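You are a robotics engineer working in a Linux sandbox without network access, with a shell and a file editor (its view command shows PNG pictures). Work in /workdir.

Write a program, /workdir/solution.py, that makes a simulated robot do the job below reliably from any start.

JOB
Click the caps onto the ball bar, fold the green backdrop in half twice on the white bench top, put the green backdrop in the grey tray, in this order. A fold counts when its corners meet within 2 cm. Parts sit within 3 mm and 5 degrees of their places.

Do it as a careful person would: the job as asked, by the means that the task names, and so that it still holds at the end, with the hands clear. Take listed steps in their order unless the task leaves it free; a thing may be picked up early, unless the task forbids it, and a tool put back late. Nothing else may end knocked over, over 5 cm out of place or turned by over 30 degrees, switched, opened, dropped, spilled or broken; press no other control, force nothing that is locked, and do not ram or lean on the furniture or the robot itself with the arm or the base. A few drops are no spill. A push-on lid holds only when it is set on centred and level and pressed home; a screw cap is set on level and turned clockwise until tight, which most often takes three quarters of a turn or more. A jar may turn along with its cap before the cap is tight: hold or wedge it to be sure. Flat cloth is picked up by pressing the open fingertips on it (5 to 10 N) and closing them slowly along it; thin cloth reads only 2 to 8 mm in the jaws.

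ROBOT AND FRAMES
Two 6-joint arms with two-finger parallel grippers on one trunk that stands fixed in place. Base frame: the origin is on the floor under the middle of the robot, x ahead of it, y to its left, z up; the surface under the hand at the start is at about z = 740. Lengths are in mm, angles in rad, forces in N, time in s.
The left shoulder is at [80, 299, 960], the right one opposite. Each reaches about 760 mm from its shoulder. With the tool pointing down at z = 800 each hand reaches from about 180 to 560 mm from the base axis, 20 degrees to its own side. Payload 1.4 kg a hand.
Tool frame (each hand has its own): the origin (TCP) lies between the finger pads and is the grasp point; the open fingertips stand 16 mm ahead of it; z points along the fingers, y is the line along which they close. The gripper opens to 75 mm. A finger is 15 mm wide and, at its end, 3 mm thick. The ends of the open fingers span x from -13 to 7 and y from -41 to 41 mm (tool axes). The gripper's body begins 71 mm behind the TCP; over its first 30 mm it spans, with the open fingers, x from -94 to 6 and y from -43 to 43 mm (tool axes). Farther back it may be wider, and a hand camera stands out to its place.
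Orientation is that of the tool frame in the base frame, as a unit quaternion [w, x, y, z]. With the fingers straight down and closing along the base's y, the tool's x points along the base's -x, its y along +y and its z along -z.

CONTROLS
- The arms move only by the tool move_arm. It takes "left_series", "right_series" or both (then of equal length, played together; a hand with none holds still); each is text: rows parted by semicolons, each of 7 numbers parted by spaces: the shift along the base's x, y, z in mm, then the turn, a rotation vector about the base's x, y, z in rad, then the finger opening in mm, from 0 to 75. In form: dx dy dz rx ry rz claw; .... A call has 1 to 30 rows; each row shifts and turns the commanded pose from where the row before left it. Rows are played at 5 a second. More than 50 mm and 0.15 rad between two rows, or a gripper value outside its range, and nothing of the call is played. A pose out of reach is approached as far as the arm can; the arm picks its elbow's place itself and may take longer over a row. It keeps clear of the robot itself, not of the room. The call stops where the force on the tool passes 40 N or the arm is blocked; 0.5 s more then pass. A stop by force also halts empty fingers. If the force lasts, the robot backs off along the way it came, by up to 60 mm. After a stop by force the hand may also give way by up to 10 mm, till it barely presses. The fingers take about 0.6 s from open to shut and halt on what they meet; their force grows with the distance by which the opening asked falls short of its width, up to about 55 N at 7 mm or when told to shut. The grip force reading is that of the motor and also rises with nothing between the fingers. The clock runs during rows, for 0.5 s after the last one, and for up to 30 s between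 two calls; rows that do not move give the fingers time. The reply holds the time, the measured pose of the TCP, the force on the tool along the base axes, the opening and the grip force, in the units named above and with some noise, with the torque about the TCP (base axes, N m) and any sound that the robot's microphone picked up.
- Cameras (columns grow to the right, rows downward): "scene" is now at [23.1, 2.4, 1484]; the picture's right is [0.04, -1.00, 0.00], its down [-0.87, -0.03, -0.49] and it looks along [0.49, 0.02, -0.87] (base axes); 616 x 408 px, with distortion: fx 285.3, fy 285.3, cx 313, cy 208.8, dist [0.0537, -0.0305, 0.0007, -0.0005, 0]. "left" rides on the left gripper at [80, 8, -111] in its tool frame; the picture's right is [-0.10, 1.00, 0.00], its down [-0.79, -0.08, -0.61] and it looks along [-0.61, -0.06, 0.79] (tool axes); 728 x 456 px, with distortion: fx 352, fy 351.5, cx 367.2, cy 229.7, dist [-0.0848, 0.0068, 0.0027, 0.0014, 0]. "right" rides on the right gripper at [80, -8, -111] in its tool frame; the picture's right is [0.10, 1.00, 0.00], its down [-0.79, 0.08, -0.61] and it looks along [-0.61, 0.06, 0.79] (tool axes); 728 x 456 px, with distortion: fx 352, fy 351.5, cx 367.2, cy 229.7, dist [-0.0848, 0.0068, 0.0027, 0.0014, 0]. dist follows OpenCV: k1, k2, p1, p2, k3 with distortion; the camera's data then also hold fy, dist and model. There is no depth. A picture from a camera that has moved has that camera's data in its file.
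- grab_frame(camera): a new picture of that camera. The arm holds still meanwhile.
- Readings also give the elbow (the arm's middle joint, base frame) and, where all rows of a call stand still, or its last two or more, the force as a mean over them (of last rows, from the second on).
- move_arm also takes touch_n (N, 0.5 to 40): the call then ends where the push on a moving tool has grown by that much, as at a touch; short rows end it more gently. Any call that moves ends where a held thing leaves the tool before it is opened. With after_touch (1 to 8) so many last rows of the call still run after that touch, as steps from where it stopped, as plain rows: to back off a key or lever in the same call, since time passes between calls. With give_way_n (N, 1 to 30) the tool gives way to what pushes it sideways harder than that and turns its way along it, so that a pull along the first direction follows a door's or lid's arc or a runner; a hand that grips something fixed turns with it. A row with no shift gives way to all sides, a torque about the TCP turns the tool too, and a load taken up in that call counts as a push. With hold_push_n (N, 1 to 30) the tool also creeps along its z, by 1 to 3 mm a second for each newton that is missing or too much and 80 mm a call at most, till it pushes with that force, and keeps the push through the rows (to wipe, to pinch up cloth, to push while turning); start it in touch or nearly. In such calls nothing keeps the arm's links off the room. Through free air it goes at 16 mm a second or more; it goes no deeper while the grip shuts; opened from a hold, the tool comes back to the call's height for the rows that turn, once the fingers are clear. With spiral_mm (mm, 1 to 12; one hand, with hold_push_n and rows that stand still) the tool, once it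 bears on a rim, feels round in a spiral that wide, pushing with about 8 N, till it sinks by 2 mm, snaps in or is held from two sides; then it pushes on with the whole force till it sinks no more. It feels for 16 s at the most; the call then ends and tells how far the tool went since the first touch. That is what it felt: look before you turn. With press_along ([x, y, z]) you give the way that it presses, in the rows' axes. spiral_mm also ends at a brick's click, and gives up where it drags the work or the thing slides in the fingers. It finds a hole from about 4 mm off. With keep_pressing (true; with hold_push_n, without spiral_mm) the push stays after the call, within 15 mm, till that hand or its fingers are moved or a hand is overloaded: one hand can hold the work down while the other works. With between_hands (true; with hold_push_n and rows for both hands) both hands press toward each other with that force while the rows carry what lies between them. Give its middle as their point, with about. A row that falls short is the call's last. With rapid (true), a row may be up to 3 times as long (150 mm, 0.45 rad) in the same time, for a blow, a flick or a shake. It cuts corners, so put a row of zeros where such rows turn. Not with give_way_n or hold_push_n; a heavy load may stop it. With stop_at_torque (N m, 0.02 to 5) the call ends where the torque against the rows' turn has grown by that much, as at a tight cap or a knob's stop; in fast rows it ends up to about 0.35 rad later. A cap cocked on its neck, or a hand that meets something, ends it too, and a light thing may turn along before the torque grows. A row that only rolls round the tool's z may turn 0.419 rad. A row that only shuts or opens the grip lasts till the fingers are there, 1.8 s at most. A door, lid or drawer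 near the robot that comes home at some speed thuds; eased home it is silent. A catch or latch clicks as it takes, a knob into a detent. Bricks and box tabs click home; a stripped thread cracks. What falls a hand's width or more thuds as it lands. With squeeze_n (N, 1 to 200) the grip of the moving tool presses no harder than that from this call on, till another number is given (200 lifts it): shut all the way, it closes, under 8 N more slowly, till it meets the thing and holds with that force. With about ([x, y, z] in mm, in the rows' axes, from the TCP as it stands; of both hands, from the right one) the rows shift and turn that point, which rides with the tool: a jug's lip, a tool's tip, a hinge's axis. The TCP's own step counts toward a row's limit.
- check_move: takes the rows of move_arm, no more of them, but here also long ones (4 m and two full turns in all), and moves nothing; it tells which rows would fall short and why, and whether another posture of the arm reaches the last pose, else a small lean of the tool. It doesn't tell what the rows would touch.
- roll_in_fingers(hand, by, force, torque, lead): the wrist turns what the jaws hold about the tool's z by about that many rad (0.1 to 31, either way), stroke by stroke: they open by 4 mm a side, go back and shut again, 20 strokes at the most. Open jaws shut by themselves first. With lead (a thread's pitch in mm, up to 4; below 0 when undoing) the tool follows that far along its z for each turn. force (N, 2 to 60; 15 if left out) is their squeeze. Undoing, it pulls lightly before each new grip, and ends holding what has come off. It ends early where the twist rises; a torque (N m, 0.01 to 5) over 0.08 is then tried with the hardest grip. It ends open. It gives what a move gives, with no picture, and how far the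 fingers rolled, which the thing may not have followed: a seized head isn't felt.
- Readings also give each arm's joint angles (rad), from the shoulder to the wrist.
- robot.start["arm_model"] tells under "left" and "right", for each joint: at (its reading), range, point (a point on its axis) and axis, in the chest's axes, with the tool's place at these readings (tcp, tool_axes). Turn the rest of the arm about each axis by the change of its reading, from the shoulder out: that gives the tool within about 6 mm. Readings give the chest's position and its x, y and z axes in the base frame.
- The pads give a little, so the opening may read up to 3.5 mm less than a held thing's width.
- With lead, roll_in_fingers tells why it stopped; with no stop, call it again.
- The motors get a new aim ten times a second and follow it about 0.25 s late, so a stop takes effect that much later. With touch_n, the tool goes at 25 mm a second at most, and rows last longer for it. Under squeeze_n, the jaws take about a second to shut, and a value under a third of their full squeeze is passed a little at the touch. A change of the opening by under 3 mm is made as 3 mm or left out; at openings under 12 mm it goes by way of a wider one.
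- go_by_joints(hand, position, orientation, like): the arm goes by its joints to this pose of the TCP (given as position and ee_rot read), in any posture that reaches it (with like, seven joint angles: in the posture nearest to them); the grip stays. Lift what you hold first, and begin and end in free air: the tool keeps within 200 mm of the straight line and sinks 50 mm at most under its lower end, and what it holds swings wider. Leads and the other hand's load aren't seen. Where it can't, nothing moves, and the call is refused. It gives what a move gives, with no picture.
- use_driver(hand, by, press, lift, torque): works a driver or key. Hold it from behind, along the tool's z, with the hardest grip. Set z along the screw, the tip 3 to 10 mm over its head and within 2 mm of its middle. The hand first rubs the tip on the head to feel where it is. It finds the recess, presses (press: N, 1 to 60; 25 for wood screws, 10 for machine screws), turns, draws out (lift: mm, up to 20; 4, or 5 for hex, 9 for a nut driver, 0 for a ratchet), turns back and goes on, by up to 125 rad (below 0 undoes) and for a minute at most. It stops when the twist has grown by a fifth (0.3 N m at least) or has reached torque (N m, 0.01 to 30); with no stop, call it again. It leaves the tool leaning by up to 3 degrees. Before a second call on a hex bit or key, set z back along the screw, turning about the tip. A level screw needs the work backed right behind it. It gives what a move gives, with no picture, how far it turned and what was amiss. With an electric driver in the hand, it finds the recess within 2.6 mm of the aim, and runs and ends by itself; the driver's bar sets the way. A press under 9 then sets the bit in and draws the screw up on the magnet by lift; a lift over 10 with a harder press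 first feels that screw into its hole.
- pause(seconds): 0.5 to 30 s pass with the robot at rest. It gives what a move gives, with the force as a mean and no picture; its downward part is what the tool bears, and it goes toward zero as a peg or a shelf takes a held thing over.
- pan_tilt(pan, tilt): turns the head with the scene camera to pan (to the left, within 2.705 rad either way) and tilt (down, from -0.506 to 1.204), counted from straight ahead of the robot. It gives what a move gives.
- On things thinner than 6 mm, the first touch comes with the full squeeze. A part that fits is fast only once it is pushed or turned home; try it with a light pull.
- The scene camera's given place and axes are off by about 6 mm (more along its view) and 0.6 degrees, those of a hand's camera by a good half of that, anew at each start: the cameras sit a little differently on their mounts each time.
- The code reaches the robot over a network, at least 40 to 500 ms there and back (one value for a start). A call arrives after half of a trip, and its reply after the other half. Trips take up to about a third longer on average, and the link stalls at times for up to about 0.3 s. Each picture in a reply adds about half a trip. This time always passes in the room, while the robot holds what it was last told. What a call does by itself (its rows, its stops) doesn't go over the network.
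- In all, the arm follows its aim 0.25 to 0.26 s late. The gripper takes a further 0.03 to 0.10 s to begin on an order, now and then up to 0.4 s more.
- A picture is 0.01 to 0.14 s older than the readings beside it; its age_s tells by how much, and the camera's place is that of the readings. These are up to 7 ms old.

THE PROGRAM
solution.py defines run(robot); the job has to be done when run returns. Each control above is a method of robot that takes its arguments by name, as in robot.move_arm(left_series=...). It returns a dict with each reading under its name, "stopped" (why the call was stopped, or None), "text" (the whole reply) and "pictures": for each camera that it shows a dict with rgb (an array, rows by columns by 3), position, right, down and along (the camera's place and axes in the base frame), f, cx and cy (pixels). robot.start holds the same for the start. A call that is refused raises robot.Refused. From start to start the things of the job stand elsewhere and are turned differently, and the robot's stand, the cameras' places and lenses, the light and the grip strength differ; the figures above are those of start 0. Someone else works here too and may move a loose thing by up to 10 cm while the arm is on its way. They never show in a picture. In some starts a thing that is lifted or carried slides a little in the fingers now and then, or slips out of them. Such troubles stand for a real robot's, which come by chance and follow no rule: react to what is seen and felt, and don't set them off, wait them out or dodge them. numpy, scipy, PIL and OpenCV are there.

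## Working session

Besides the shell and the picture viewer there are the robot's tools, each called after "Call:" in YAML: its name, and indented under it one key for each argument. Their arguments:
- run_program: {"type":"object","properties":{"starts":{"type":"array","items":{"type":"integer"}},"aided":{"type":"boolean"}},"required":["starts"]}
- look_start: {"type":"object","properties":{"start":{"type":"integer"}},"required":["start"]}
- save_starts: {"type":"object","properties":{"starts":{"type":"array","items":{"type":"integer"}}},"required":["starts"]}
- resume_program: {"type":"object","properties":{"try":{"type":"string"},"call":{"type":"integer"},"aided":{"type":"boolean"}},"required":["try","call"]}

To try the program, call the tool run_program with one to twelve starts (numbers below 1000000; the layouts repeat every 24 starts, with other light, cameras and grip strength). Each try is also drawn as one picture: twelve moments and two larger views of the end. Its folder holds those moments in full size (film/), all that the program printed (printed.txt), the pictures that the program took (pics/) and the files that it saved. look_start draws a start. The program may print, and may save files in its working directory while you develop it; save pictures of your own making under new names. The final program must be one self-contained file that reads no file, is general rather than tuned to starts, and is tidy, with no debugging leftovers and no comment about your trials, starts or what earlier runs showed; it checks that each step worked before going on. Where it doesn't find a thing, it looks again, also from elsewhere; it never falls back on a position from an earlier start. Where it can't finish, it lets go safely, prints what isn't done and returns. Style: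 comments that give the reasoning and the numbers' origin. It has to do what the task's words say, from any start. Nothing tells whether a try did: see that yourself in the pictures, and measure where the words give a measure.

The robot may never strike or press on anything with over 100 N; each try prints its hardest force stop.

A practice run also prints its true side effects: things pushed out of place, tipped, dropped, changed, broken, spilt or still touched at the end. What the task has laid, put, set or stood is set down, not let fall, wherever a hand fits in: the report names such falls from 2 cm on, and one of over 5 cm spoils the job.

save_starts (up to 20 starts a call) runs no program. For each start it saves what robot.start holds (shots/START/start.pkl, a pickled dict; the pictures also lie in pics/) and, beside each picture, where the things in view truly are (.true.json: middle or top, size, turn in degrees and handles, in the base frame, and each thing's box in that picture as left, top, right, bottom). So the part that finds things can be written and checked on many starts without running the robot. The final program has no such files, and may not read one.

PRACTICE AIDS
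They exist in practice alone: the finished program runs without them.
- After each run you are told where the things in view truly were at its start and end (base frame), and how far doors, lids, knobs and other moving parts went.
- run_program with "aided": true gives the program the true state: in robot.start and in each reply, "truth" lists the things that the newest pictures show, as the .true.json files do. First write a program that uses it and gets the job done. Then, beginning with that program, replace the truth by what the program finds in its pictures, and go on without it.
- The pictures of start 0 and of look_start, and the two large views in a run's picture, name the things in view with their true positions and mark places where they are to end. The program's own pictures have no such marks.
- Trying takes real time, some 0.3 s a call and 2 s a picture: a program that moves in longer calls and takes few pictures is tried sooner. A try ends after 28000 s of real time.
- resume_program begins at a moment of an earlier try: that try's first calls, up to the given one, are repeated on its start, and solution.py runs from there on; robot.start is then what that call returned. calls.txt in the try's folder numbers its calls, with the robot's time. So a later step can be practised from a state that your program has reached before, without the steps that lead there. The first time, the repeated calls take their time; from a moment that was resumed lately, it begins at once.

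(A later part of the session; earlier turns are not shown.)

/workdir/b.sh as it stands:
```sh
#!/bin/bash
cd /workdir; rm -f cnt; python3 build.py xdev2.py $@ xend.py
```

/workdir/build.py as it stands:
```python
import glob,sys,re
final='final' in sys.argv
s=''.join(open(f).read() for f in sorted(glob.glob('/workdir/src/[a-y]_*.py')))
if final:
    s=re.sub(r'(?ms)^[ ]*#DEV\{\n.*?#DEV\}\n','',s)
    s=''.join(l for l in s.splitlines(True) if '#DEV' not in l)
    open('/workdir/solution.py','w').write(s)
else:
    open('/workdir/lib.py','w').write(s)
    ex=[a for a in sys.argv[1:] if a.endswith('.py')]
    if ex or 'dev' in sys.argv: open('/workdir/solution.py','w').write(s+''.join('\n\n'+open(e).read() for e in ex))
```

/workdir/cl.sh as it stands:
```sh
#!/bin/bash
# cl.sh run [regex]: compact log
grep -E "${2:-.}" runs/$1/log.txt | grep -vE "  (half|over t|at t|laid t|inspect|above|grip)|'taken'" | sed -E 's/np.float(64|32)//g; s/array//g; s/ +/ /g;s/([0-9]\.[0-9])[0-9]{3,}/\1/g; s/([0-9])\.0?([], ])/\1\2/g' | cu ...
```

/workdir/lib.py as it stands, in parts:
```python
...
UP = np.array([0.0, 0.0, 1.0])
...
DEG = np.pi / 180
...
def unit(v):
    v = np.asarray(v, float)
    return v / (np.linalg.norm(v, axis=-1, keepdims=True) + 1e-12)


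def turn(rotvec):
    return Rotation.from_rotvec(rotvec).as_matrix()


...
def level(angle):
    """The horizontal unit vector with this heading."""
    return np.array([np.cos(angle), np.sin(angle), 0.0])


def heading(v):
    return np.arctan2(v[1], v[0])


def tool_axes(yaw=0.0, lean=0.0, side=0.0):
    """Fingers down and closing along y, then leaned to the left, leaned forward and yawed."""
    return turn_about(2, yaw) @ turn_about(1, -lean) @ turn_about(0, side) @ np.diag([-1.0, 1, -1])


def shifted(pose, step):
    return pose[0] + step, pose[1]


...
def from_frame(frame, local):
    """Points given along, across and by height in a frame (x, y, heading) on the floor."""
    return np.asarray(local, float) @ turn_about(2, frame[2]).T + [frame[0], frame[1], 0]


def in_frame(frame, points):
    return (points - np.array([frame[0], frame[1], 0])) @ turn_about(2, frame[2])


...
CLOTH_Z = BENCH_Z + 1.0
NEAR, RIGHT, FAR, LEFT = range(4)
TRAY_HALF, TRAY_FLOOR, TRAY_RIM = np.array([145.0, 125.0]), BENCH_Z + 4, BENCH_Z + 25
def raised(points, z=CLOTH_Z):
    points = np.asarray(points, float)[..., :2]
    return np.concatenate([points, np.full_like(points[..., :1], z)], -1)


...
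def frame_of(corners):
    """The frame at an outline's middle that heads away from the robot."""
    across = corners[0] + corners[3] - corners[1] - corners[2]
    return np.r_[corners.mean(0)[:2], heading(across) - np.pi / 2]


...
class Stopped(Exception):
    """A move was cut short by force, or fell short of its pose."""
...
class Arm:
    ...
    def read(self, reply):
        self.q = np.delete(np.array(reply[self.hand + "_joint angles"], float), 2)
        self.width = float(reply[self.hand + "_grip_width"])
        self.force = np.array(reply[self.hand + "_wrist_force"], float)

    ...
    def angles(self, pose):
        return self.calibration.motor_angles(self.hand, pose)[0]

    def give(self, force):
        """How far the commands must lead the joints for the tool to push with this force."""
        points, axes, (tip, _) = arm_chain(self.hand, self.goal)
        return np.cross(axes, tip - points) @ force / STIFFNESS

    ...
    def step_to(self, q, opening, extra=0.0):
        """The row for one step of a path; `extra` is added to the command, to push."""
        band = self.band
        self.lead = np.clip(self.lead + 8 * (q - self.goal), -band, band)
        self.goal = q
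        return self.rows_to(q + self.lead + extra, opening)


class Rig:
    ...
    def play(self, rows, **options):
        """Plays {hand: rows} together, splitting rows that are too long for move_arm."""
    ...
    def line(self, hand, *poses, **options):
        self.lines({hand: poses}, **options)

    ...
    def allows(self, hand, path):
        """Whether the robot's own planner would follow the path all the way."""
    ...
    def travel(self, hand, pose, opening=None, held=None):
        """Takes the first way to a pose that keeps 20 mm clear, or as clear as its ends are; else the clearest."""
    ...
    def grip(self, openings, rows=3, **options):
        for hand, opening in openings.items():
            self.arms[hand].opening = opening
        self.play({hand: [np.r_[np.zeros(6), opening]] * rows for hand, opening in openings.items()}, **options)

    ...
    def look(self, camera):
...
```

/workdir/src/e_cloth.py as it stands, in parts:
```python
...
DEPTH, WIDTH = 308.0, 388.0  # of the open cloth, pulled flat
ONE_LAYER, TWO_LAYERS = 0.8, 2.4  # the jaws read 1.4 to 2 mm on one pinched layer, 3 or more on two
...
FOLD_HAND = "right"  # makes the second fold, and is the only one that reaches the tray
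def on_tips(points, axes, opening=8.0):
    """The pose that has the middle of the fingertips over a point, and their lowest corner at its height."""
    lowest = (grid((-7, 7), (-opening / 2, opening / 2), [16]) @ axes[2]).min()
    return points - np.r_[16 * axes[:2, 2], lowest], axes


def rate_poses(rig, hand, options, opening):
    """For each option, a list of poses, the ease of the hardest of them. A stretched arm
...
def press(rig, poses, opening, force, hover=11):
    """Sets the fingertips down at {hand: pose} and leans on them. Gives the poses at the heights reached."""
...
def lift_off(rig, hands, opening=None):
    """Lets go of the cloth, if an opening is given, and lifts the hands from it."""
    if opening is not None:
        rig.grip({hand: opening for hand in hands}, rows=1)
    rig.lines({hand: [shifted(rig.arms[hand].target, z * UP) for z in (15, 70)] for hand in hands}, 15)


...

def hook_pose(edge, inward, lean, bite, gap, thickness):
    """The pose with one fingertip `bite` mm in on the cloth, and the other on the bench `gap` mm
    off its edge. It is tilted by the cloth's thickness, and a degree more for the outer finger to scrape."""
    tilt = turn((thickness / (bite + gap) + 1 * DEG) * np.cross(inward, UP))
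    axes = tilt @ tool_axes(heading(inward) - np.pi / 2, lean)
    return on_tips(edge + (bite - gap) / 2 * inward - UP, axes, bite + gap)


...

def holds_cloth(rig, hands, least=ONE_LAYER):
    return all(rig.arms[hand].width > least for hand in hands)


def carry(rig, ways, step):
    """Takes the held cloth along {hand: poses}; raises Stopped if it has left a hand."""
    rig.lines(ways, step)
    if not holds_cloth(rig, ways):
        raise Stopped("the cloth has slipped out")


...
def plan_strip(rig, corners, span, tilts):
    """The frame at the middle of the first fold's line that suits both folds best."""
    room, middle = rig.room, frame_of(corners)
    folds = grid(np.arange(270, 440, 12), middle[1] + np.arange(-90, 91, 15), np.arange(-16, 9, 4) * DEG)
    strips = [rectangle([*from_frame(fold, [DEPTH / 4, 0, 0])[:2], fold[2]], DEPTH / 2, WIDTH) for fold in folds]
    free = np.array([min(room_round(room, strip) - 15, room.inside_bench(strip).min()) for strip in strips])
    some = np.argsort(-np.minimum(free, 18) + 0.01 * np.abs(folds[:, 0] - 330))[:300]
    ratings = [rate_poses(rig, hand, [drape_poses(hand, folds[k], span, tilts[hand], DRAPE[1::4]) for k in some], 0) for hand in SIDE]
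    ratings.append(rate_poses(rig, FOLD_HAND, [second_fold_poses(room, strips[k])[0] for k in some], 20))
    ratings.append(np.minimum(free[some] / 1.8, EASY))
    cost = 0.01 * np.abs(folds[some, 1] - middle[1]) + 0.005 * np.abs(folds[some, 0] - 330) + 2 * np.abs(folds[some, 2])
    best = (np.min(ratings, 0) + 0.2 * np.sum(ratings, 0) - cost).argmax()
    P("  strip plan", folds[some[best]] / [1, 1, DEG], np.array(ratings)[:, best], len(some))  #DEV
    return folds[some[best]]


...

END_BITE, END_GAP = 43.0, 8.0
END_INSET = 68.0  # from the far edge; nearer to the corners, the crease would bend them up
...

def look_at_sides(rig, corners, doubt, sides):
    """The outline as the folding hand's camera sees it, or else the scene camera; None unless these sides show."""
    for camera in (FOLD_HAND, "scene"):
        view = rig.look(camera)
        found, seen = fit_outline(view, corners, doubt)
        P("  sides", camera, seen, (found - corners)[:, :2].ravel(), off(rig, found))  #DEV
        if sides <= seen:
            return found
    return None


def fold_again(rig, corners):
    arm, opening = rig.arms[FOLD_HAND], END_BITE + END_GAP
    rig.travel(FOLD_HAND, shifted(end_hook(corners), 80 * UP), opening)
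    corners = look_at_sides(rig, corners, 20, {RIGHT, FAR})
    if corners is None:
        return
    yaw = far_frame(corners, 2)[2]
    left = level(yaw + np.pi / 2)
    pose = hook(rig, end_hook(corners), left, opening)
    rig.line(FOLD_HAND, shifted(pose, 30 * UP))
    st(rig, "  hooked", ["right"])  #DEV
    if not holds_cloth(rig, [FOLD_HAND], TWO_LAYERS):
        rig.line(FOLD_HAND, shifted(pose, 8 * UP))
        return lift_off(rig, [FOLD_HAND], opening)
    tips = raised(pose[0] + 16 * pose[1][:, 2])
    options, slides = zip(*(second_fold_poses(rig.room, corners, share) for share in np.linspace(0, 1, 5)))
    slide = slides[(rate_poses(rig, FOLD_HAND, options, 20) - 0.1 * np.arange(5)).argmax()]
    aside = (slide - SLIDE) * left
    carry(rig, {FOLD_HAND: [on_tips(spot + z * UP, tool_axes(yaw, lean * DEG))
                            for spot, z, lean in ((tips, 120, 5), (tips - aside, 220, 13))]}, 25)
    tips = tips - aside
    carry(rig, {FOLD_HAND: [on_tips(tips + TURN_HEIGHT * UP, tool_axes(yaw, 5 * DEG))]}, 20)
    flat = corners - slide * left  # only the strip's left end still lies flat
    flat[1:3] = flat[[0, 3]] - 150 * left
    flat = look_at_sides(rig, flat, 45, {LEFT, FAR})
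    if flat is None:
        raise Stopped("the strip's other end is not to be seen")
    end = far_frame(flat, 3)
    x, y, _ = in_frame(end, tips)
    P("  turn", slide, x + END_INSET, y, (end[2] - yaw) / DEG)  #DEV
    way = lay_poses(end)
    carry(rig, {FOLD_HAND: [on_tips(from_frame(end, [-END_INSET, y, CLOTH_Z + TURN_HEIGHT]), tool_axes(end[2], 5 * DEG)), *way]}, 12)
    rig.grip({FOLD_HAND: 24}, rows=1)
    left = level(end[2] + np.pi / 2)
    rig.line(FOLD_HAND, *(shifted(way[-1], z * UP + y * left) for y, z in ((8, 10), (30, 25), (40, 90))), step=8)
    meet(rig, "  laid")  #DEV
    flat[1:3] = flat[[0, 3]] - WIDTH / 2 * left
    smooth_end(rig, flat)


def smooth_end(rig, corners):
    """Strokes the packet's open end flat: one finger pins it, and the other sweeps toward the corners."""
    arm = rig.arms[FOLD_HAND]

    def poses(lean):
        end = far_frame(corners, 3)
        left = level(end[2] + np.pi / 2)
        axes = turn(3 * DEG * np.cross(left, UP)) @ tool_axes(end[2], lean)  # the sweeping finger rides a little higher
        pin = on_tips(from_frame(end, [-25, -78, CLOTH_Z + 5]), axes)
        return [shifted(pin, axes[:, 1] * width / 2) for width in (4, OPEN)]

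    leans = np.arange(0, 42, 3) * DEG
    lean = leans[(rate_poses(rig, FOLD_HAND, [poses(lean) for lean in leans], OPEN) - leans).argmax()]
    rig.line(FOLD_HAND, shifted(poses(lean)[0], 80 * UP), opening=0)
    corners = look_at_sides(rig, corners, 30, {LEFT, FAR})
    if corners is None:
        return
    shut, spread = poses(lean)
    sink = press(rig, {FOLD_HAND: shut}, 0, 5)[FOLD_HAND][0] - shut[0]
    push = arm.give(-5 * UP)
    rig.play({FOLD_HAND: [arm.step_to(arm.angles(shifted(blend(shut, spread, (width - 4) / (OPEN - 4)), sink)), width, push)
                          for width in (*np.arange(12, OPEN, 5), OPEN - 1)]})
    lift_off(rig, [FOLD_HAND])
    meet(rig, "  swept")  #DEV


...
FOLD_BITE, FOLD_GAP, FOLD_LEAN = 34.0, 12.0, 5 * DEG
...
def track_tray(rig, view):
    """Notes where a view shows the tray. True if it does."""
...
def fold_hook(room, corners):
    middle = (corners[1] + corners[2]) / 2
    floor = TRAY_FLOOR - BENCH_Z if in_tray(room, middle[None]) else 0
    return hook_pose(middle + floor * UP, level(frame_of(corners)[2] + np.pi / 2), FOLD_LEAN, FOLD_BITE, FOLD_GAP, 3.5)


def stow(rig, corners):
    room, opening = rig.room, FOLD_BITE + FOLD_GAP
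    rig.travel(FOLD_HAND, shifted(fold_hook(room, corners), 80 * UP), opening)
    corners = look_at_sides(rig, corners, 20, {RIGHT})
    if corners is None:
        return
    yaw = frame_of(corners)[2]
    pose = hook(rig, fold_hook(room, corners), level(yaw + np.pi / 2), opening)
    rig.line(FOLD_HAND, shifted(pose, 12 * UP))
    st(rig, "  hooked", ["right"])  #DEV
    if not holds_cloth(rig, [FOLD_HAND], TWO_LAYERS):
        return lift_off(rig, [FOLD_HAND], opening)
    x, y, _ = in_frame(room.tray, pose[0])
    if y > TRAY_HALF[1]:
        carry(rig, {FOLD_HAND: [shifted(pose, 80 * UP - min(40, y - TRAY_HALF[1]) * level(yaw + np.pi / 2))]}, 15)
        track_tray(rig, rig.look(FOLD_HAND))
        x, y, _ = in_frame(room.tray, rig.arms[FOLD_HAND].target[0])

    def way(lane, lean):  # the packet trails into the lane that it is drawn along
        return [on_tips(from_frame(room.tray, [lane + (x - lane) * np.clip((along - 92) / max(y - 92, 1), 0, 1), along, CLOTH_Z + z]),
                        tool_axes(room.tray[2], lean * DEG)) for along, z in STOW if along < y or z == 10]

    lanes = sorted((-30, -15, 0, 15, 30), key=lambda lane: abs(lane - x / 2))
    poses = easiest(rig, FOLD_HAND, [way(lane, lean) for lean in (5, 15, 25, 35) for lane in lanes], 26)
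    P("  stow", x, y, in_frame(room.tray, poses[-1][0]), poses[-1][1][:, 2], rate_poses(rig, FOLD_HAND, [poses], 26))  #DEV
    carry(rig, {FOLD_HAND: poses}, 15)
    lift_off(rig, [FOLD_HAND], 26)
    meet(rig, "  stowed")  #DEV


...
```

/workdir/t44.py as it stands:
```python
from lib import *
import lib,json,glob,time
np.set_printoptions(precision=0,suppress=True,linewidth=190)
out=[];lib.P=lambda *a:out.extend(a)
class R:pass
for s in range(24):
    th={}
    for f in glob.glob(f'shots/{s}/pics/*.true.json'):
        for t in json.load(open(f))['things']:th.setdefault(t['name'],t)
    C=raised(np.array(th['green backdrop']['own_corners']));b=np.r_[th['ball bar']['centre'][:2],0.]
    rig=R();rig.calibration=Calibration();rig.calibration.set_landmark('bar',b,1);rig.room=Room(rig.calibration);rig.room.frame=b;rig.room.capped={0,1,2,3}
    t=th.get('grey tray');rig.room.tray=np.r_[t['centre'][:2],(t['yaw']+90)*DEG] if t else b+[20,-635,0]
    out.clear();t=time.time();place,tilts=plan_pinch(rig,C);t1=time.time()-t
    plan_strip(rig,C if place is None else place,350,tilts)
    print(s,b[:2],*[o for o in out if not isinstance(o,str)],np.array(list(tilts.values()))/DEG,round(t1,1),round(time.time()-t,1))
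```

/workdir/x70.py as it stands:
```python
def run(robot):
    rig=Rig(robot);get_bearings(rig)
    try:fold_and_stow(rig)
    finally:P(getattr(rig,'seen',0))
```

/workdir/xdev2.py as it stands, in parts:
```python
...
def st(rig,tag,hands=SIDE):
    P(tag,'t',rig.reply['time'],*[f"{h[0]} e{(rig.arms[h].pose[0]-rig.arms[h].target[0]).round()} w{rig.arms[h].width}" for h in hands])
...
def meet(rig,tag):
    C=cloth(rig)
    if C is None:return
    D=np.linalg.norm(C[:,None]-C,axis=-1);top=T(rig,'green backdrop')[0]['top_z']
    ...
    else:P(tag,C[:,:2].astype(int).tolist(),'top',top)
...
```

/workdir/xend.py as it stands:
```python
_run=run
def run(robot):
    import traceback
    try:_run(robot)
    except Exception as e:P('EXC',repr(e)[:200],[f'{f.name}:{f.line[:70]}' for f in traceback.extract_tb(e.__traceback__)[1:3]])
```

```bash
cd /workdir && cp -r src src_bak_0710 && python3 - <<'E'
import re
s=open('src/e_cloth.py').read()
a=s.index('def hook_pose(');b=s.index('def holds_cloth')
s=s[:a]+'''class Hook:
    """A grasp at an edge: one fingertip pins the cloth `bite` mm in, and the other comes along the
    bench from `gap` mm off the edge and pushes the cloth up between them."""

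    def __init__(self, edge, inward, lean, bite, gap, thickness, most_tilt):
        self.pin, self.inward, self.lean = edge + bite * inward, inward, lean
        self.opening, self.thickness, self.most_tilt = bite + gap, thickness, most_tilt

    def pose(self, width=None):
        """The hand tilts as it shuts, so that one fingertip stays on the cloth and the other on the bench."""
        width = max(self.opening if width is None else width, 4)
        tilt = min(np.arctan(self.thickness / (width + 3)), self.most_tilt)
        axes = turn(tilt * np.cross(self.inward, UP)) @ tool_axes(heading(self.inward) - np.pi / 2, self.lean)
        return on_tips(self.pin - width / 2 * np.cos(tilt) * self.inward - UP, axes, width)

    def set_down(self, rig, force, within):
        """Presses the fingertips down, and again while the bite is off by more than `within` mm."""
        arm, aim = rig.arms[FOLD_HAND], self.pose()
        for tries_left in (3, 2, 1, 0):
            self.sink = press(rig, {FOLD_HAND: aim}, self.opening, force)[FOLD_HAND][0] - aim[0]
            self.miss = (arm.pose[0] - self.pose()[0]) @ self.inward
            if abs(self.miss) < within or not tries_left:
                return
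            rig.line(FOLD_HAND, shifted(aim, 14 * UP))
            aim = shifted(aim, -0.6 * self.miss * self.inward)

    def shut(self, rig, force):
        """Shuts the fingers while the hand follows them, a row ahead as it lags. Gives the pose reached."""
        arm = rig.arms[FOLD_HAND]
        widths = [*np.arange(self.opening - 4, 11, -4), 0, 0]
        for _ in range(3):
            push = arm.give(self.inward - force * UP)
            try:
                rig.play({FOLD_HAND: [arm.step_to(arm.angles(shifted(self.pose(width - 4), self.sink)), width, push) for width in widths]})
                break
            except Stopped:
                widths = [0, 0]
        return shifted(self.pose(0), self.sink)


'''+s[b:]
s=s.replace('''    ratings.append(rate_poses(rig, FOLD_HAND, [second_fold_poses(room, strips[k])[0] for k in some], 20))
''','''    ratings.append(np.max([rate_poses(rig, FOLD_HAND, [second_fold_poses(room, strips[k], lean)[0] for k in some], 20) - 30 * lean
                           for lean in END_LEANS], 0))
''')
a=s.index('END_BITE, END_GAP');b=s.index('def look_at_sides')
s=s[:a]+'''END_BITE, END_GAP = 42.0, 8.0
END_INSET = 72.0  # from the far edge; nearer to the corners, the crease would bend them up
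END_LEANS = np.array([0, 4, 8, 12]) * DEG  # upright is best, but leaning forward reaches farther
SLIDE = 90.0  # by how much the strip follows the hand as its end is lifted
# The fold forms where the hanging end meets the bench when it swings over, and does not roll
# on after that. This height of the fingertips then puts the fold in the strip's middle.
TURN_HEIGHT = 175.0
# The fingertips' way from there, as (distance past their final place, height, lean to the left).
LAY = [(-125, TURN_HEIGHT - 25, 3), (-30, 45, 10), (5, 14, 12)]


def far_frame(corners, k):
    """The frame at a far corner of an outline, with the far side along its y."""
    return np.r_[corners[k][:2], heading(corners[3] - corners[2]) - np.pi / 2]


def end_hook(corners, lean):
    edge = corners[2] + END_INSET * unit(corners[1] - corners[2])
    return Hook(edge, level(far_frame(corners, 2)[2] + np.pi / 2), lean, END_BITE, END_GAP, 2.0, 6 * DEG)


def lay_pose(end, y, z, side, lean):
    """`end` is the far_frame at the strip's left end."""
    return on_tips(from_frame(end, [-END_INSET, y - END_BITE, CLOTH_Z + z]), tool_axes(end[2], lean, side * DEG))


def second_fold_poses(room, strip, lean, share=1.0):
    """The hardest poses of the second fold, and how far the hand draws the strip toward the tray:
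    this share of what it may. The fold stays 50 mm off the rim, to leave room for a finger."""
    gap = in_frame(room.tray, (strip[[0, 3]] + strip[[1, 2]]) / 2)[:, 1].min() - TRAY_HALF[1]
    draw = share * np.clip(gap - SLIDE - 50, 0, 120)
    end = far_frame(strip - (SLIDE + draw) * unit(strip[3] - strip[2]), 3)
    return [end_hook(strip, lean).pose(), lay_pose(end, *LAY[0], lean + 6 * DEG), lay_pose(end, *LAY[-1], lean + 6 * DEG)], draw


def least_lean(rig, pose_for, lean):
    """Of the poses that lean forward at least this much, the most upright one that is in reach."""
    poses = [pose_for(lean + more) for more in np.arange(0, 30, 2) * DEG]
    return poses[(np.minimum(rate_poses(rig, FOLD_HAND, [[pose] for pose in poses], 20), 2) - 0.01 * np.arange(len(poses))).argmax()]


'''+s[b:]
a=s.index('def fold_again');b=s.index('def smooth_end')
s=s[:a]+'''def fold_again(rig, corners):
    # The hanging end turns with the fingers, so their lean is kept as even as the arm's reach allows.
    plans = [(lean, *second_fold_poses(rig.room, corners, lean, share)) for lean in END_LEANS for share in (0.25, 0.5, 0.75, 1)]
    ratings = rate_poses(rig, FOLD_HAND, [poses for _, poses, _ in plans], 20)
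    lean, _, draw = plans[(np.minimum(ratings, 7) - 0.1 * np.arange(len(plans))).argmax()]
    rig.travel(FOLD_HAND, shifted(end_hook(corners, lean + 3 * DEG).pose(), 80 * UP), END_BITE + END_GAP)
    corners = look_at_sides(rig, corners, 20, {RIGHT, FAR})
    if corners is None:
        return
    hook, yaw = end_hook(corners, lean), far_frame(corners, 2)[2]
    hook.set_down(rig, 13, 1.2)
    rig.look(FOLD_HAND)  #DEV
    pose = hook.shut(rig, 13)
    rig.line(FOLD_HAND, shifted(pose, 30 * UP))
    rig.look(FOLD_HAND); meet(rig, f"  hooked L{lean / DEG:.0f} draw{draw:.0f} r{ratings.max():.0f} miss{hook.miss:.1f} w{rig.arms[FOLD_HAND].width}")  #DEV
    if not holds_cloth(rig, [FOLD_HAND], TWO_LAYERS):
        rig.line(FOLD_HAND, shifted(pose, 8 * UP))
        return lift_off(rig, [FOLD_HAND], hook.opening)
    tips = raised(hook.pin) - draw * hook.inward
    carry(rig, {FOLD_HAND: [least_lean(rig, lambda a: on_tips(tips + TURN_HEIGHT * UP, tool_axes(yaw, a)), lean + 3 * DEG)]}, 20)
    flat = corners - (SLIDE + draw) * hook.inward  # only the strip's left end still lies flat
    flat[1:3] = flat[[0, 3]] - 150 * hook.inward
    flat = look_at_sides(rig, flat, 45, {LEFT, FAR})
    if flat is None:
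        raise Stopped("the strip's other end is not to be seen")
    end = far_frame(flat, 3)
    x, y, _ = in_frame(end, tips)
    meet(rig, f"  turn x{x + END_INSET:.0f} y{y:.0f} rot{(end[2] - yaw) / DEG:.0f}")  #DEV
    way = [least_lean(rig, lambda a: lay_pose(end, *step, a), lean + more * DEG)
           for step, more in zip([(y + END_BITE, TURN_HEIGHT, 0), *LAY], (3, 6, 6, 6))]
    carry(rig, {FOLD_HAND: way}, 12)
    rig.look(FOLD_HAND); meet(rig, f"  down {[round(np.arcsin(p[1][0, 2]) / DEG) for p in way]}")  #DEV
    rig.grip({FOLD_HAND: 24}, rows=1)
    left = level(end[2] + np.pi / 2)
    rig.line(FOLD_HAND, *(shifted(way[-1], z * UP + y * left) for y, z in ((8, 10), (24, 25))), step=8)
    flat[1:3] = flat[[0, 3]] - WIDTH / 2 * left
    smooth_end(rig, flat)


'''+s[b:]
s=s.replace('''    lift_off(rig, [FOLD_HAND])
    meet(rig, "  swept")  #DEV''','''    lift_off(rig, [FOLD_HAND])''')
s=s.replace('''    corners = look_at_sides(rig, corners, 30, {LEFT, FAR})
''','''    corners = look_at_sides(rig, corners, 30, {LEFT, FAR})
    meet(rig, "  laid")  #DEV
''')
s=s.replace('''    return hook_pose(middle + floor * UP, level(frame_of(corners)[2] + np.pi / 2), FOLD_LEAN, FOLD_BITE, FOLD_GAP, 3.5)''','''    return Hook(middle + floor * UP, level(frame_of(corners)[2] + np.pi / 2), FOLD_LEAN, FOLD_BITE, FOLD_GAP, 7.0, 14 * DEG)''')
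s=s.replace('shifted(fold_hook(room, corners), 80 * UP)','shifted(fold_hook(room, corners).pose(), 80 * UP)')
s=s.replace('''    pose = hook(rig, fold_hook(room, corners), level(yaw + np.pi / 2), opening)
''','''    hook = fold_hook(room, corners)
    hook.set_down(rig, 9, 4)
    pose = hook.shut(rig, 9)
''')
s=s.replace('''    st(rig, "  hooked", ["right"])  #DEV
    if not holds_cloth(rig, [FOLD_HAND], TWO_LAYERS):
        return lift_off(rig, [FOLD_HAND], opening)''','''    rig.look(FOLD_HAND); meet(rig, f"  slung w{rig.arms[FOLD_HAND].width}")  #DEV
    if not holds_cloth(rig, [FOLD_HAND]):
        return lift_off(rig, [FOLD_HAND], opening)''')
s=s.replace('''        track_tray(rig, rig.look(FOLD_HAND))
''','').replace('''    meet(rig, "  stowed")  #DEV
''','')
open('src/e_cloth.py','w').write(s)
E
python3 build.py >/dev/null; python3 t44.py | cut -c1-200 | sed -E 's/ +/ /g'
```

```text
0 [383. 290.] [440. 44. 3.] [440. 44. 3.] [10. 9. 8.] [10. 9. 8.] [342. 29. 0.] [10. 10. 10. 10.] 300 [0. 0.] 0.1 1.6
1 [433. 290.] [479. 13. 8.] [479. 13. 8.] [10. 9. 8.] [10. 9. 8.] [330. 13. 0.] [10. 10. 10. 10.] 300 [0. 0.] 0.1 1.5
2 [483. 340.] [492. 82. 9.] [492. 82. 9.] [10. 9. 8.] [1. 9. 8.] [378. 82. 0.] [10. 10. 10. 10.] 300 [0. 6.] 0.0 1.5
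3 [433. 390.] [440. 134. 3.] [440. 134. 3.] [10. 9. 8.] [10. 9. 8.] [354. 149. -16.] [10. 10. 8. 10.] 300 [0. 0.] 0.0 1.4
4 [483. 290.] [551. 36. 5.] [514. 36. 5.] [10. 9. 8.] [-24. -18. -13.] [10. 9. 8.] [10. 9. 8.] [354. 36. 0.] [10. 10. 10. 10.] 300 [0. 0.] 0.1 1.6
5 [383. 290.] [439. 30. 13.] [439. 30. 13.] [10. 9. 8.] [10. 9. 8.] [342. 30. 0.] [10. 10. 10. 10.] 300 [0. 0.] 0.1 1.5
6 [383. 290.] [433. 22. 8.] [433. 22. 8.] [10. 9. 8.] [10. 9. 8.] [342. 22. 4.] [10. 10. 10. 10.] 300 [0. 0.] 0.1 1.5
7 [483. 290.] [534. 26. 3.] [534. 26. 3.] [10. 9. 8.] [0. 7. 8.] [342. 26. 0.] [10. 10. 10. 10.] 300 [ 0. 12.] 0.1 1.6
8 [533. 190.] [544. -52. 5.] [544. -52. 5.] [-4. 7. 8.] [8. 9. 8.] [378. -66. 0.] [10. 10. 10. 10.] 300 [12. 6.] 0.0 1.5
9 [433. 340.] [524. 84. 9.] [474. 84. 9.] [10. 9. 8.] [-29. -23. -17.] [10. 9. 8.] [10. 9. 8.] [378. 84. -4.] [10. 10. 10. 10.] 300 [0. 0.] 0.1 1.6
10 [383. 290.] [444. 20. 5.] [444. 20. 5.] [10. 9. 8.] [10. 9. 8.] [342. 20. 0.] [10. 10. 10. 10.] 300 [0. 0.] 0.1 1.6
11 [533. 240.] [582. -10. 8.] [520. -10. 8.] [-19. -9. 1.] [-45. -43. -42.] [10. 9. 8.] [10. 9. 8.] [378. -10. 0.] [10. 10. 10. 10.] 300 [0. 0.] 0.1 1.6
12 [433. 340.] [441. 64. 4.] [441. 64. 4.] [10. 9. 8.] [10. 9. 8.] [366. 64. 0.] [10. 10. 10. 10.] 300 [0. 0.] 0.1 1.5
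13 [483. 290.] [499. 42. 3.] [499. 42. 3.] [10. 9. 8.] [10. 9. 8.] [342. 27. 0.] [10. 10. 10. 10.] 300 [0. 0.] 0.1 1.6
14 [483. 340.] [552. 62. 9.] [490. 63. 9.] [10. 9. 8.] [-45. -40. -36.] [10. 9. 8.] [10. 9. 8.] [366. 63. 0.] [10. 10. 10. 10.] 300 [0. 0.] 0.1 1.5
15 [483. 290.] [533. 34. 4.] [508. 34. 4.] [10. 9. 8.] [-5. 1. 7.] [10. 9. 8.] [10. 9. 8.] [354. 34. 0.] [10. 10. 10. 10.] 300 [0. 0.] 0.1 1.6
16 [483. 340.] [504. 84. 3.] [504. 84. 3.] [10. 9. 8.] [1. 9. 8.] [378. 84. 0.] [10. 10. 10. 10.] 300 [0. 6.] 0.1 1.5
17 [383. 340.] [439. 60. 6.] [439. 60. 6.] [10. 9. 8.] [10. 9. 8.] [366. 76. -4.] [10. 10. 10. 10.] 300 [0. 0.] 0.1 1.5
18 [483. 390.] [544. 104. 6.] [481. 104. 3.] [10. 9. 8.] [-49. -40. -32.] [10. 9. 8.] [10. 9. 8.] [366. 150. -12.] [10. 10. 7. 8.] 300 [0. 0.] 0.1 1.3
19 [433. 290.] [486. 22. 14.] [486. 22. 14.] [10. 9. 8.] [10. 9. 8.] [342. 22. 0.] [10. 10. 10. 10.] 300 [0. 0.] 0.1 1.5
20 [433. 290.] [529. 22. 8.] [504. 22. 8.] [10. 9. 8.] [-5. -1. 3.] [10. 9. 8.] [10. 9. 8.] [342. 22. 0.] [10. 10. 10. 10.] 300 [0. 0.] 0.1 1.5
21 [483. 340.] [548. 82. -0.] [498. 82. -0.] [10. 9. 8.] [-30. -19. -9.] [10. 9. 8.] [10. 9. 8.] [378. 82. -4.] [10. 10. 10. 10.] 300 [0. 0.] 0.1 1.5
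22 [483. 290.] [540. 38. 3.] [515. 38. 3.] [10. 9. 8.] [-11. -4. 3.] [10. 9. 8.] [10. 9. 8.] [354. 38. 0.] [10. 10. 10. 10.] 300 [0. 0.] 0.1 1.5
23 [483. 290.] [485. 36. 8.] [485. 36. 8.] [10. 9. 8.] [10. 9. 8.] [354. 36. 0.] [10. 10. 10. 10.] 300 [0. 0.] 0.0 1.5
```

```bash
cd /workdir && cat > sw.sh <<'E'
#!/bin/bash
# sw.sh RUNPREFIX [regex]: compact cloth logs of all starts of a run
for d in $(ls -d runs/$1_* | sort -V); do echo "== ${d#runs/}"; W=${W:-130} ./cl.sh ${d#runs/} "${2:-hooked|turn|laid|true|slung|STOP|EXC|TIGHT|REPLY}" | grep -v "true \[\[.*\], \[.*\], \[.*\], \[.*\]\] top 74"; done
E
chmod +x sw.sh; ./b.sh x70.py
```

```text
(no output)
```

Call:
run_program:
  starts: [1,2,4,5,3,8]
  aided: true

```text
start 1: the program ran to its end; ended at 278 s after 144 calls; force stops 0; side effects: none; picture: runs/155_start1/film.png
truly, at the start (base frame, mm): sphere cap middle [388.0, 440.0, 759.0], turned -104.0 degrees; sphere cap middle [473.0, 442.0, 759.0], turned -176.0 degrees; sphere cap middle [641.0, 232.0, 759.0], turned 90.0 degrees; sphere cap middle [644.0, 425.0, 759.0], turned -149.0 degrees; green backdrop middle [479.0, 13.0, 741.0], its own corners [[302.0, 180.0, 741.0], [352.0, -196.0, 741.0], [657.0, -154.0, 741.0], [604.0, 221.0, 742.0]], 99% lying open; white bench top top [548.0, -295.0, 740.0], turned -90.0 degrees; tray top [464.0, -370.0, 744.0], turned -88.0 degrees; ball bar middle [433.0, 290.0, 771.0], turned -90.0 degrees; grey tray middle [464.0, -370.0, 752.0], turned -88.0 degrees
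truly, at the end (base frame, mm): sphere cap middle [388.0, 440.0, 759.0], turned -104.0 degrees; sphere cap middle [473.0, 442.0, 759.0], turned -176.0 degrees; sphere cap middle [641.0, 232.0, 759.0], turned 90.0 degrees; sphere cap middle [644.0, 425.0, 759.0], turned -149.0 degrees; green backdrop middle [433.0, -359.0, 748.0], its own corners [[500.0, -257.0, 745.0], [496.0, -279.0, 752.0], [491.0, -258.0, 751.0], [501.0, -260.0, 747.0]], 26% lying open; white bench top top [548.0, -295.0, 740.0], turned -90.0 degrees; tray top [464.0, -370.0, 744.0], turned -88.0 degrees; ball bar middle [433.0, 290.0, 771.0], turned -90.0 degrees; grey tray middle [464.0, -370.0, 752.0], turned -88.0 degrees

start 2: the program ran to its end; ended at 268 s after 151 calls; force stops 0; side effects: none; picture: runs/155_start2/film.png
truly, at the start (base frame, mm): sphere cap middle [546.0, 408.0, 759.0], turned -100.0 degrees; sphere cap middle [461.0, 504.0, 759.0], turned 75.0 degrees; sphere cap middle [641.0, 464.0, 759.0], turned -38.0 degrees; sphere cap middle [444.0, 432.0, 759.0], turned -157.0 degrees; green backdrop middle [492.0, 82.0, 741.0], its own corners [[313.0, 247.0, 741.0], [368.0, -129.0, 741.0], [673.0, -83.0, 741.0], [615.0, 291.0, 742.0]], 99% lying open; white bench top top [598.0, -245.0, 740.0], turned -90.0 degrees; tray top [565.0, -274.0, 744.0], turned -85.0 degrees; ball bar middle [483.0, 340.0, 771.0], turned -90.0 degrees
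truly, at the end (base frame, mm): sphere cap middle [546.0, 408.0, 759.0], turned -100.0 degrees; sphere cap middle [461.0, 504.0, 759.0], turned 75.0 degrees; sphere cap middle [641.0, 464.0, 759.0], turned -38.0 degrees; sphere cap middle [444.0, 432.0, 759.0], turned -157.0 degrees; green backdrop middle [541.0, -283.0, 748.0], its own corners [[615.0, -178.0, 745.0], [628.0, -216.0, 752.0], [624.0, -206.0, 747.0], [596.0, -180.0, 748.0]], 27% lying open; white bench top top [598.0, -245.0, 740.0], turned -90.0 degrees; tray top [565.0, -274.0, 744.0], turned -85.0 degrees; ball bar middle [483.0, 340.0, 771.0], turned -90.0 degrees; hexagon post middle [451.0, -496.0, 776.0], turned -90.0 degrees; grey tray middle [565.0, -274.0, 752.0], turned -85.0 degrees; hexagon post middle [509.0, -496.0, 776.0], turned -90.0 degrees

start 4: the program ran to its end; ended at 274 s after 162 calls; force stops 0; side effects: none; picture: runs/155_start4/film.png
truly, at the start (base frame, mm): sphere cap middle [381.0, 436.0, 759.0], turned -113.0 degrees; sphere cap middle [459.0, 395.0, 759.0], turned 19.0 degrees; sphere cap middle [662.0, 305.0, 759.0], turned 58.0 degrees; sphere cap middle [773.0, 303.0, 759.0], turned 151.0 degrees; green backdrop middle [551.0, 37.0, 741.0], its own corners [[384.0, 213.0, 741.0], [413.0, -165.0, 741.0], [720.0, -139.0, 741.0], [687.0, 237.0, 742.0]], 99% lying open; white bench top top [598.0, -295.0, 740.0], turned -90.0 degrees; tray top [534.0, -341.0, 744.0], turned -90.0 degrees; ball bar middle [483.0, 290.0, 771.0], turned -90.0 degrees
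truly, at the end (base frame, mm): sphere cap middle [381.0, 436.0, 759.0], turned -113.0 degrees; sphere cap middle [459.0, 395.0, 759.0], turned 19.0 degrees; sphere cap middle [662.0, 305.0, 759.0], turned 58.0 degrees; sphere cap middle [773.0, 303.0, 759.0], turned 151.0 degrees; green backdrop middle [501.0, -328.0, 748.0], its own corners [[574.0, -229.0, 745.0], [576.0, -255.0, 755.0], [570.0, -229.0, 750.0], [574.0, -233.0, 747.0]], 27% lying open; white bench top top [598.0, -295.0, 740.0], turned -90.0 degrees; tray top [534.0, -341.0, 744.0], turned -90.0 degrees; ball bar middle [483.0, 290.0, 771.0], turned -90.0 degrees; grey tray middle [534.0, -341.0, 752.0], turned -90.0 degrees

start 5: the program ran to its end; ended at 253 s after 141 calls; force stops 0; side effects: none; picture: runs/155_start5/film.png
truly, at the start (base frame, mm): sphere cap middle [363.0, 367.0, 759.0], turned -75.0 degrees; sphere cap middle [568.0, 369.0, 759.0], turned -92.0 degrees; sphere cap middle [272.0, 385.0, 759.0], turned 87.0 degrees; sphere cap middle [395.0, 459.0, 759.0], turned -61.0 degrees; green backdrop middle [439.0, 30.0, 741.0], its own corners [[249.0, 182.0, 741.0], [330.0, -189.0, 741.0], [631.0, -122.0, 741.0], [546.0, 247.0, 742.0]], 99% lying open; white bench top top [498.0, -295.0, 740.0], turned -90.0 degrees; tray top [395.0, -358.0, 744.0], turned -84.0 degrees; ball bar middle [383.0, 290.0, 771.0], turned -90.0 degrees
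truly, at the end (base frame, mm): sphere cap middle [363.0, 367.0, 759.0], turned -75.0 degrees; sphere cap middle [568.0, 369.0, 759.0], turned -92.0 degrees; sphere cap middle [272.0, 385.0, 759.0], turned 87.0 degrees; sphere cap middle [395.0, 459.0, 759.0], turned -61.0 degrees; green backdrop middle [420.0, -354.0, 748.0], its own corners [[477.0, -237.0, 745.0], [476.0, -273.0, 754.0], [468.0, -257.0, 751.0], [477.0, -240.0, 747.0]], 28% lying open; white bench top top [498.0, -295.0, 740.0], turned -90.0 degrees; tray top [395.0, -358.0, 744.0], turned -84.0 degrees; ball bar middle [383.0, 290.0, 771.0], turned -90.0 degrees; grey tray middle [395.0, -358.0, 752.0], turned -84.0 degrees

start 3: the program ran to its end; ended at 255 s after 143 calls; force stops 0; side effects: none; picture: runs/155_start3/film.png
truly, at the start (base frame, mm): sphere cap middle [516.0, 562.0, 759.0], turned -4.0 degrees; sphere cap middle [274.0, 516.0, 759.0], turned 90.0 degrees; sphere cap middle [376.0, 471.0, 759.0], turned 172.0 degrees; sphere cap middle [659.0, 474.0, 759.0], turned 48.0 degrees; green backdrop middle [440.0, 135.0, 741.0], its own corners [[278.0, 316.0, 741.0], [296.0, -63.0, 741.0], [604.0, -47.0, 741.0], [582.0, 331.0, 742.0]], 98% lying open; white bench top top [548.0, -195.0, 740.0], turned -90.0 degrees; tray top [536.0, -239.0, 744.0], turned -91.0 degrees; ball bar middle [433.0, 390.0, 771.0], turned -90.0 degrees; grey tray middle [536.0, -239.0, 752.0], turned -91.0 degrees
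truly, at the end (base frame, mm): sphere cap middle [516.0, 562.0, 759.0], turned -4.0 degrees; sphere cap middle [274.0, 516.0, 759.0], turned 90.0 degrees; sphere cap middle [376.0, 471.0, 759.0], turned 172.0 degrees; sphere cap middle [659.0, 474.0, 759.0], turned 48.0 degrees; green backdrop middle [503.0, -230.0, 748.0], its own corners [[573.0, -128.0, 745.0], [569.0, -152.0, 752.0], [563.0, -128.0, 751.0], [572.0, -131.0, 747.0]], 26% lying open; white bench top top [548.0, -195.0, 740.0], turned -90.0 degrees; tray top [536.0, -239.0, 744.0], turned -91.0 degrees; hexagon post middle [401.0, -446.0, 776.0], turned -90.0 degrees; hexagon post middle [459.0, -446.0, 776.0], turned -90.0 degrees; ball bar middle [433.0, 390.0, 771.0], turned -90.0 degrees; hexagon post middle [517.0, -446.0, 776.0], turned -90.0 degrees; grey tray middle [536.0, -239.0, 752.0], turned -91.0 degrees; hexagon post middle [401.0, -504.0, 776.0], turned -90.0 degrees; hexagon post middle [459.0, -504.0, 776.0], turned -90.0 degrees; hexagon post middle [575.0, -446.0, 776.0], turned -90.0 degrees

start 8: the program ran to its end; ended at 291 s after 142 calls; force stops 0; side effects: none; picture: runs/155_start8/film.png
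truly, at the start (base frame, mm): sphere cap middle [396.0, 356.0, 759.0], turned -61.0 degrees; sphere cap middle [517.0, 349.0, 759.0], turned 155.0 degrees; sphere cap middle [564.0, 278.0, 759.0], turned 156.0 degrees; sphere cap middle [723.0, 272.0, 759.0], turned 1.0 degrees; green backdrop middle [544.0, -51.0, 741.0], its own corners [[375.0, 124.0, 741.0], [408.0, -254.0, 741.0], [714.0, -226.0, 741.0], [679.0, 150.0, 742.0]], 99% lying open; white bench top top [648.0, -395.0, 740.0], turned -90.0 degrees; tray top [537.0, -461.0, 744.0], turned -85.0 degrees; ball bar middle [533.0, 190.0, 771.0], turned -90.0 degrees
truly, at the end (base frame, mm): sphere cap middle [396.0, 356.0, 759.0], turned -61.0 degrees; sphere cap middle [517.0, 349.0, 759.0], turned 155.0 degrees; sphere cap middle [564.0, 278.0, 759.0], turned 156.0 degrees; sphere cap middle [723.0, 272.0, 759.0], turned 1.0 degrees; green backdrop middle [506.0, -465.0, 748.0], its own corners [[567.0, -357.0, 745.0], [570.0, -383.0, 755.0], [561.0, -360.0, 751.0], [568.0, -362.0, 747.0]], 27% lying open; white bench top top [648.0, -395.0, 740.0], turned -90.0 degrees; tray top [537.0, -461.0, 744.0], turned -85.0 degrees; ball bar middle [533.0, 190.0, 771.0], turned -90.0 degrees; red reject bin middle [110.0, 561.0, 1010.0], turned 0.0 degrees
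```

```bash
cd /workdir; ./sw.sh 155
```

```text
== 155_start1
 true [[302, 180], [352, -196], [657, -154], [604, 221]] top 752.0
 true [[489, 206], [489, -182]] [0, -2, 2] [1, 2, 1] top 748.0
 hooked L0 draw29 r10 miss-1 w3.5 [[492, 198], [466, -176]] [0, -3, 2] [6, 1, 8] top 783.0
 turn x-1 y-261 rot2 [[491, 93], [469, -194]] [0, -4, 2] [3, 0, 6] top 928.0
 laid [493, 95, 741] [[-12, -15, 20], [-7, 0, 7], [0, -3, 2]] MAX 27 top 768.0
 true [502, 74, 741] [[-11, -11, 9], [-7, 0, 4], [-1, -4, 2]] MAX 17 top 768.0
 slung w1.9 [502, 89, 741] [[-11, -12, 8], [-7, 1, 4], [-1, -3, 2]] MAX 18 top 770.0
 true [500, -257, 745] [[-4, -22, 7], [-9, -1, 6], [1, -3, 2]] MAX 23 top 784.0
== 155_start2
 true [[313, 247], [368, -129], [673, -83], [615, 291]] top 752.0
 true [[541, 271], [531, -117]] [-22, 7, 2] [3, 11, 1] top 753.0
 hooked L8 draw90 r10 miss0.5 w3.6 [[542, 260], [512, -115]] [-22, 7, 2] [11, 7, 5] top 784.0
 turn x6 y-267 rot-1 [[535, 94], [506, -196]] [-21, 7, 2] [12, 7, 7] top 929.0
 laid [534, 100, 741] [[0, -9, 11], [0, -4, 11], [-22, 8, 3]] MAX 28 top 765.0
 true [543, 83, 741] [[1, -10, 8], [0, -4, 4], [-21, 8, 3]] MAX 28 top 765.0
 slung w2.6 [531, 89, 741] [[3, -18, 8], [0, -7, 6], [-21, 8, 3]] MAX 35 top 783.0
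 true [615, -178, 745] [[13, -38, 7], [9, -28, 2], [-19, -2, 3]] MAX 48 top 766.0
== 155_start3
 true [[278, 316], [296, -63], [604, -47], [582, 331]] top 752.0
 true [[560, 295], [452, -79]] [-2, -2, 2] [2, 3, 2] top 747.0
 hooked L4 draw78 r10 miss-0.1 w3 [[560, 286], [433, -64]] [-2, -2, 2] [5, -1, 3] top 788.0
 turn x1 y-252 rot2 [[511, 135], [407, -131]] [-2, -3, 2] [5, -1, 5] top 937.0
 laid [515, 140, 741] [[-15, -12, 18], [-7, 4, 7], [-2, -2, 2]] MAX 26 top 772.0
 true [519, 118, 741] [[-12, -9, 9], [-6, 5, 4], [-2, -3, 2]] MAX 17 top 773.0
 slung w2.1 [523, 128, 741] [[-15, -13, 9], [-7, 4, 3], [-3, -2, 2]] MAX 21 top 775.0
 true [573, -128, 745] [[-4, -24, 7], [-10, 0, 6], [-1, -3, 2]] MAX 25 top 784.0
== 155_start4
 true [[384, 213], [413, -165], [720, -139], [687, 237]] top 752.0
 true [[506, 221], [507, -168]] [1, -3, 2] [0, 2, 2] top 745.0
 hooked L0 draw52 r10 miss-1 w3.4 [[507, 212], [491, -160]] [1, -4, 2] [3, 0, 6] top 789.0
 turn x-11 y-251 rot2 [[514, 80], [486, -208]] [0, -4, 2] [2, 0, 6] top 931.0
 laid [515, 83, 741] [[-2, -13, 16], [0, 5, 11], [0, -4, 2]] MAX 20 top 770.0
 true [523, 65, 741] [[1, -12, 10], [0, 6, 6], [0, -4, 2]] MAX 18 top 768.0
 slung w1.9 [520, 84, 741] [[1, -17, 11], [-1, 2, 5], [1, -4, 2]] MAX 20 top 765.0
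 true [574, -229, 745] [[2, -26, 10], [-4, 0, 5], [0, -4, 2]] MAX 27 top 768.0
== 155_start5
 true [[249, 182], [330, -189], [631, -122], [546, 247]] top 752.0
 true [[498, 223], [498, -165]] [-1, -2, 2] [1, 2, 1] top 746.0
 hooked L0 draw55 r10 miss-0.3 w4.9 [[500, 217], [479, -158]] [0, -3, 2] [3, 9, 14] top 790.0
 turn x-10 y-249 rot3 [[504, 77], [480, -205]] [0, -3, 2] [5, 11, 10] top 934.0
 laid [504, 82, 741] [[-12, -16, 13], [-17, -5, 13], [0, -3, 2]] MAX 23 top 766.0
 true [514, 62, 741] [[-12, -14, 10], [-16, -1, 7], [-1, -2, 2]] MAX 20 top 766.0
 slung w3.1 [511, 76, 741] [[-10, -24, 10], [-15, -9, 7], [0, -2, 2]] MAX 27 top 773.0
 true [477, -237, 745] [[-1, -36, 9], [-9, -20, 6], [0, -3, 2]] MAX 37 top 766.0
== 155_start8
 TIGHT 24.7 [7, -41, 9, -41, -91, -112, -17, -54, -17, -54, -116, -141, -4, -41, -4, -41, -91, -112] [ 0.7 0.3 2.3 -0 2.3 1.2] [ 0
 true [[375, 124], [408, -254], [714, -226], [679, 150]] top 752.0
 TIGHT 43.6 [-25, -9, -16, 7, -31, -65, -34, -15, -17, 5, -46, -89, 14, 11, 4, 4, -31, -65] [ 0.6 0 2.5 0.1 1.6 -1.5] [0.5 0 2.5 0
 true [[547, 127], [547, -261]] [0, -2, 3] [0, 2, 2] top 748.0
 hooked L0 draw30 r10 miss0.1 w3.8 [[548, 116], [518, -255]] [0, -2, 3] [3, 0, 5] top 784.0
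 turn x4 y-256 rot1 [[543, 9], [516, -277]] [0, -3, 3] [9, 2, 2] top 930.0
 laid [544, 6, 741] [[-6, -12, 19], [-3, 9, 7], [0, -3, 3]] MAX 24 top 772.0
 true [550, -13, 741] [[-3, -10, 10], [-2, 8, 3], [0, -3, 2]] MAX 19 top 770.0
 slung w2.4 [542, 7, 741] [[-5, -22, 10], [-5, 3, 4], [0, -3, 3]] MAX 25 top 772.0
 true [567, -357, 745] [[3, -26, 10], [-6, -3, 6], [1, -5, 2]] MAX 28 top 776.0
```

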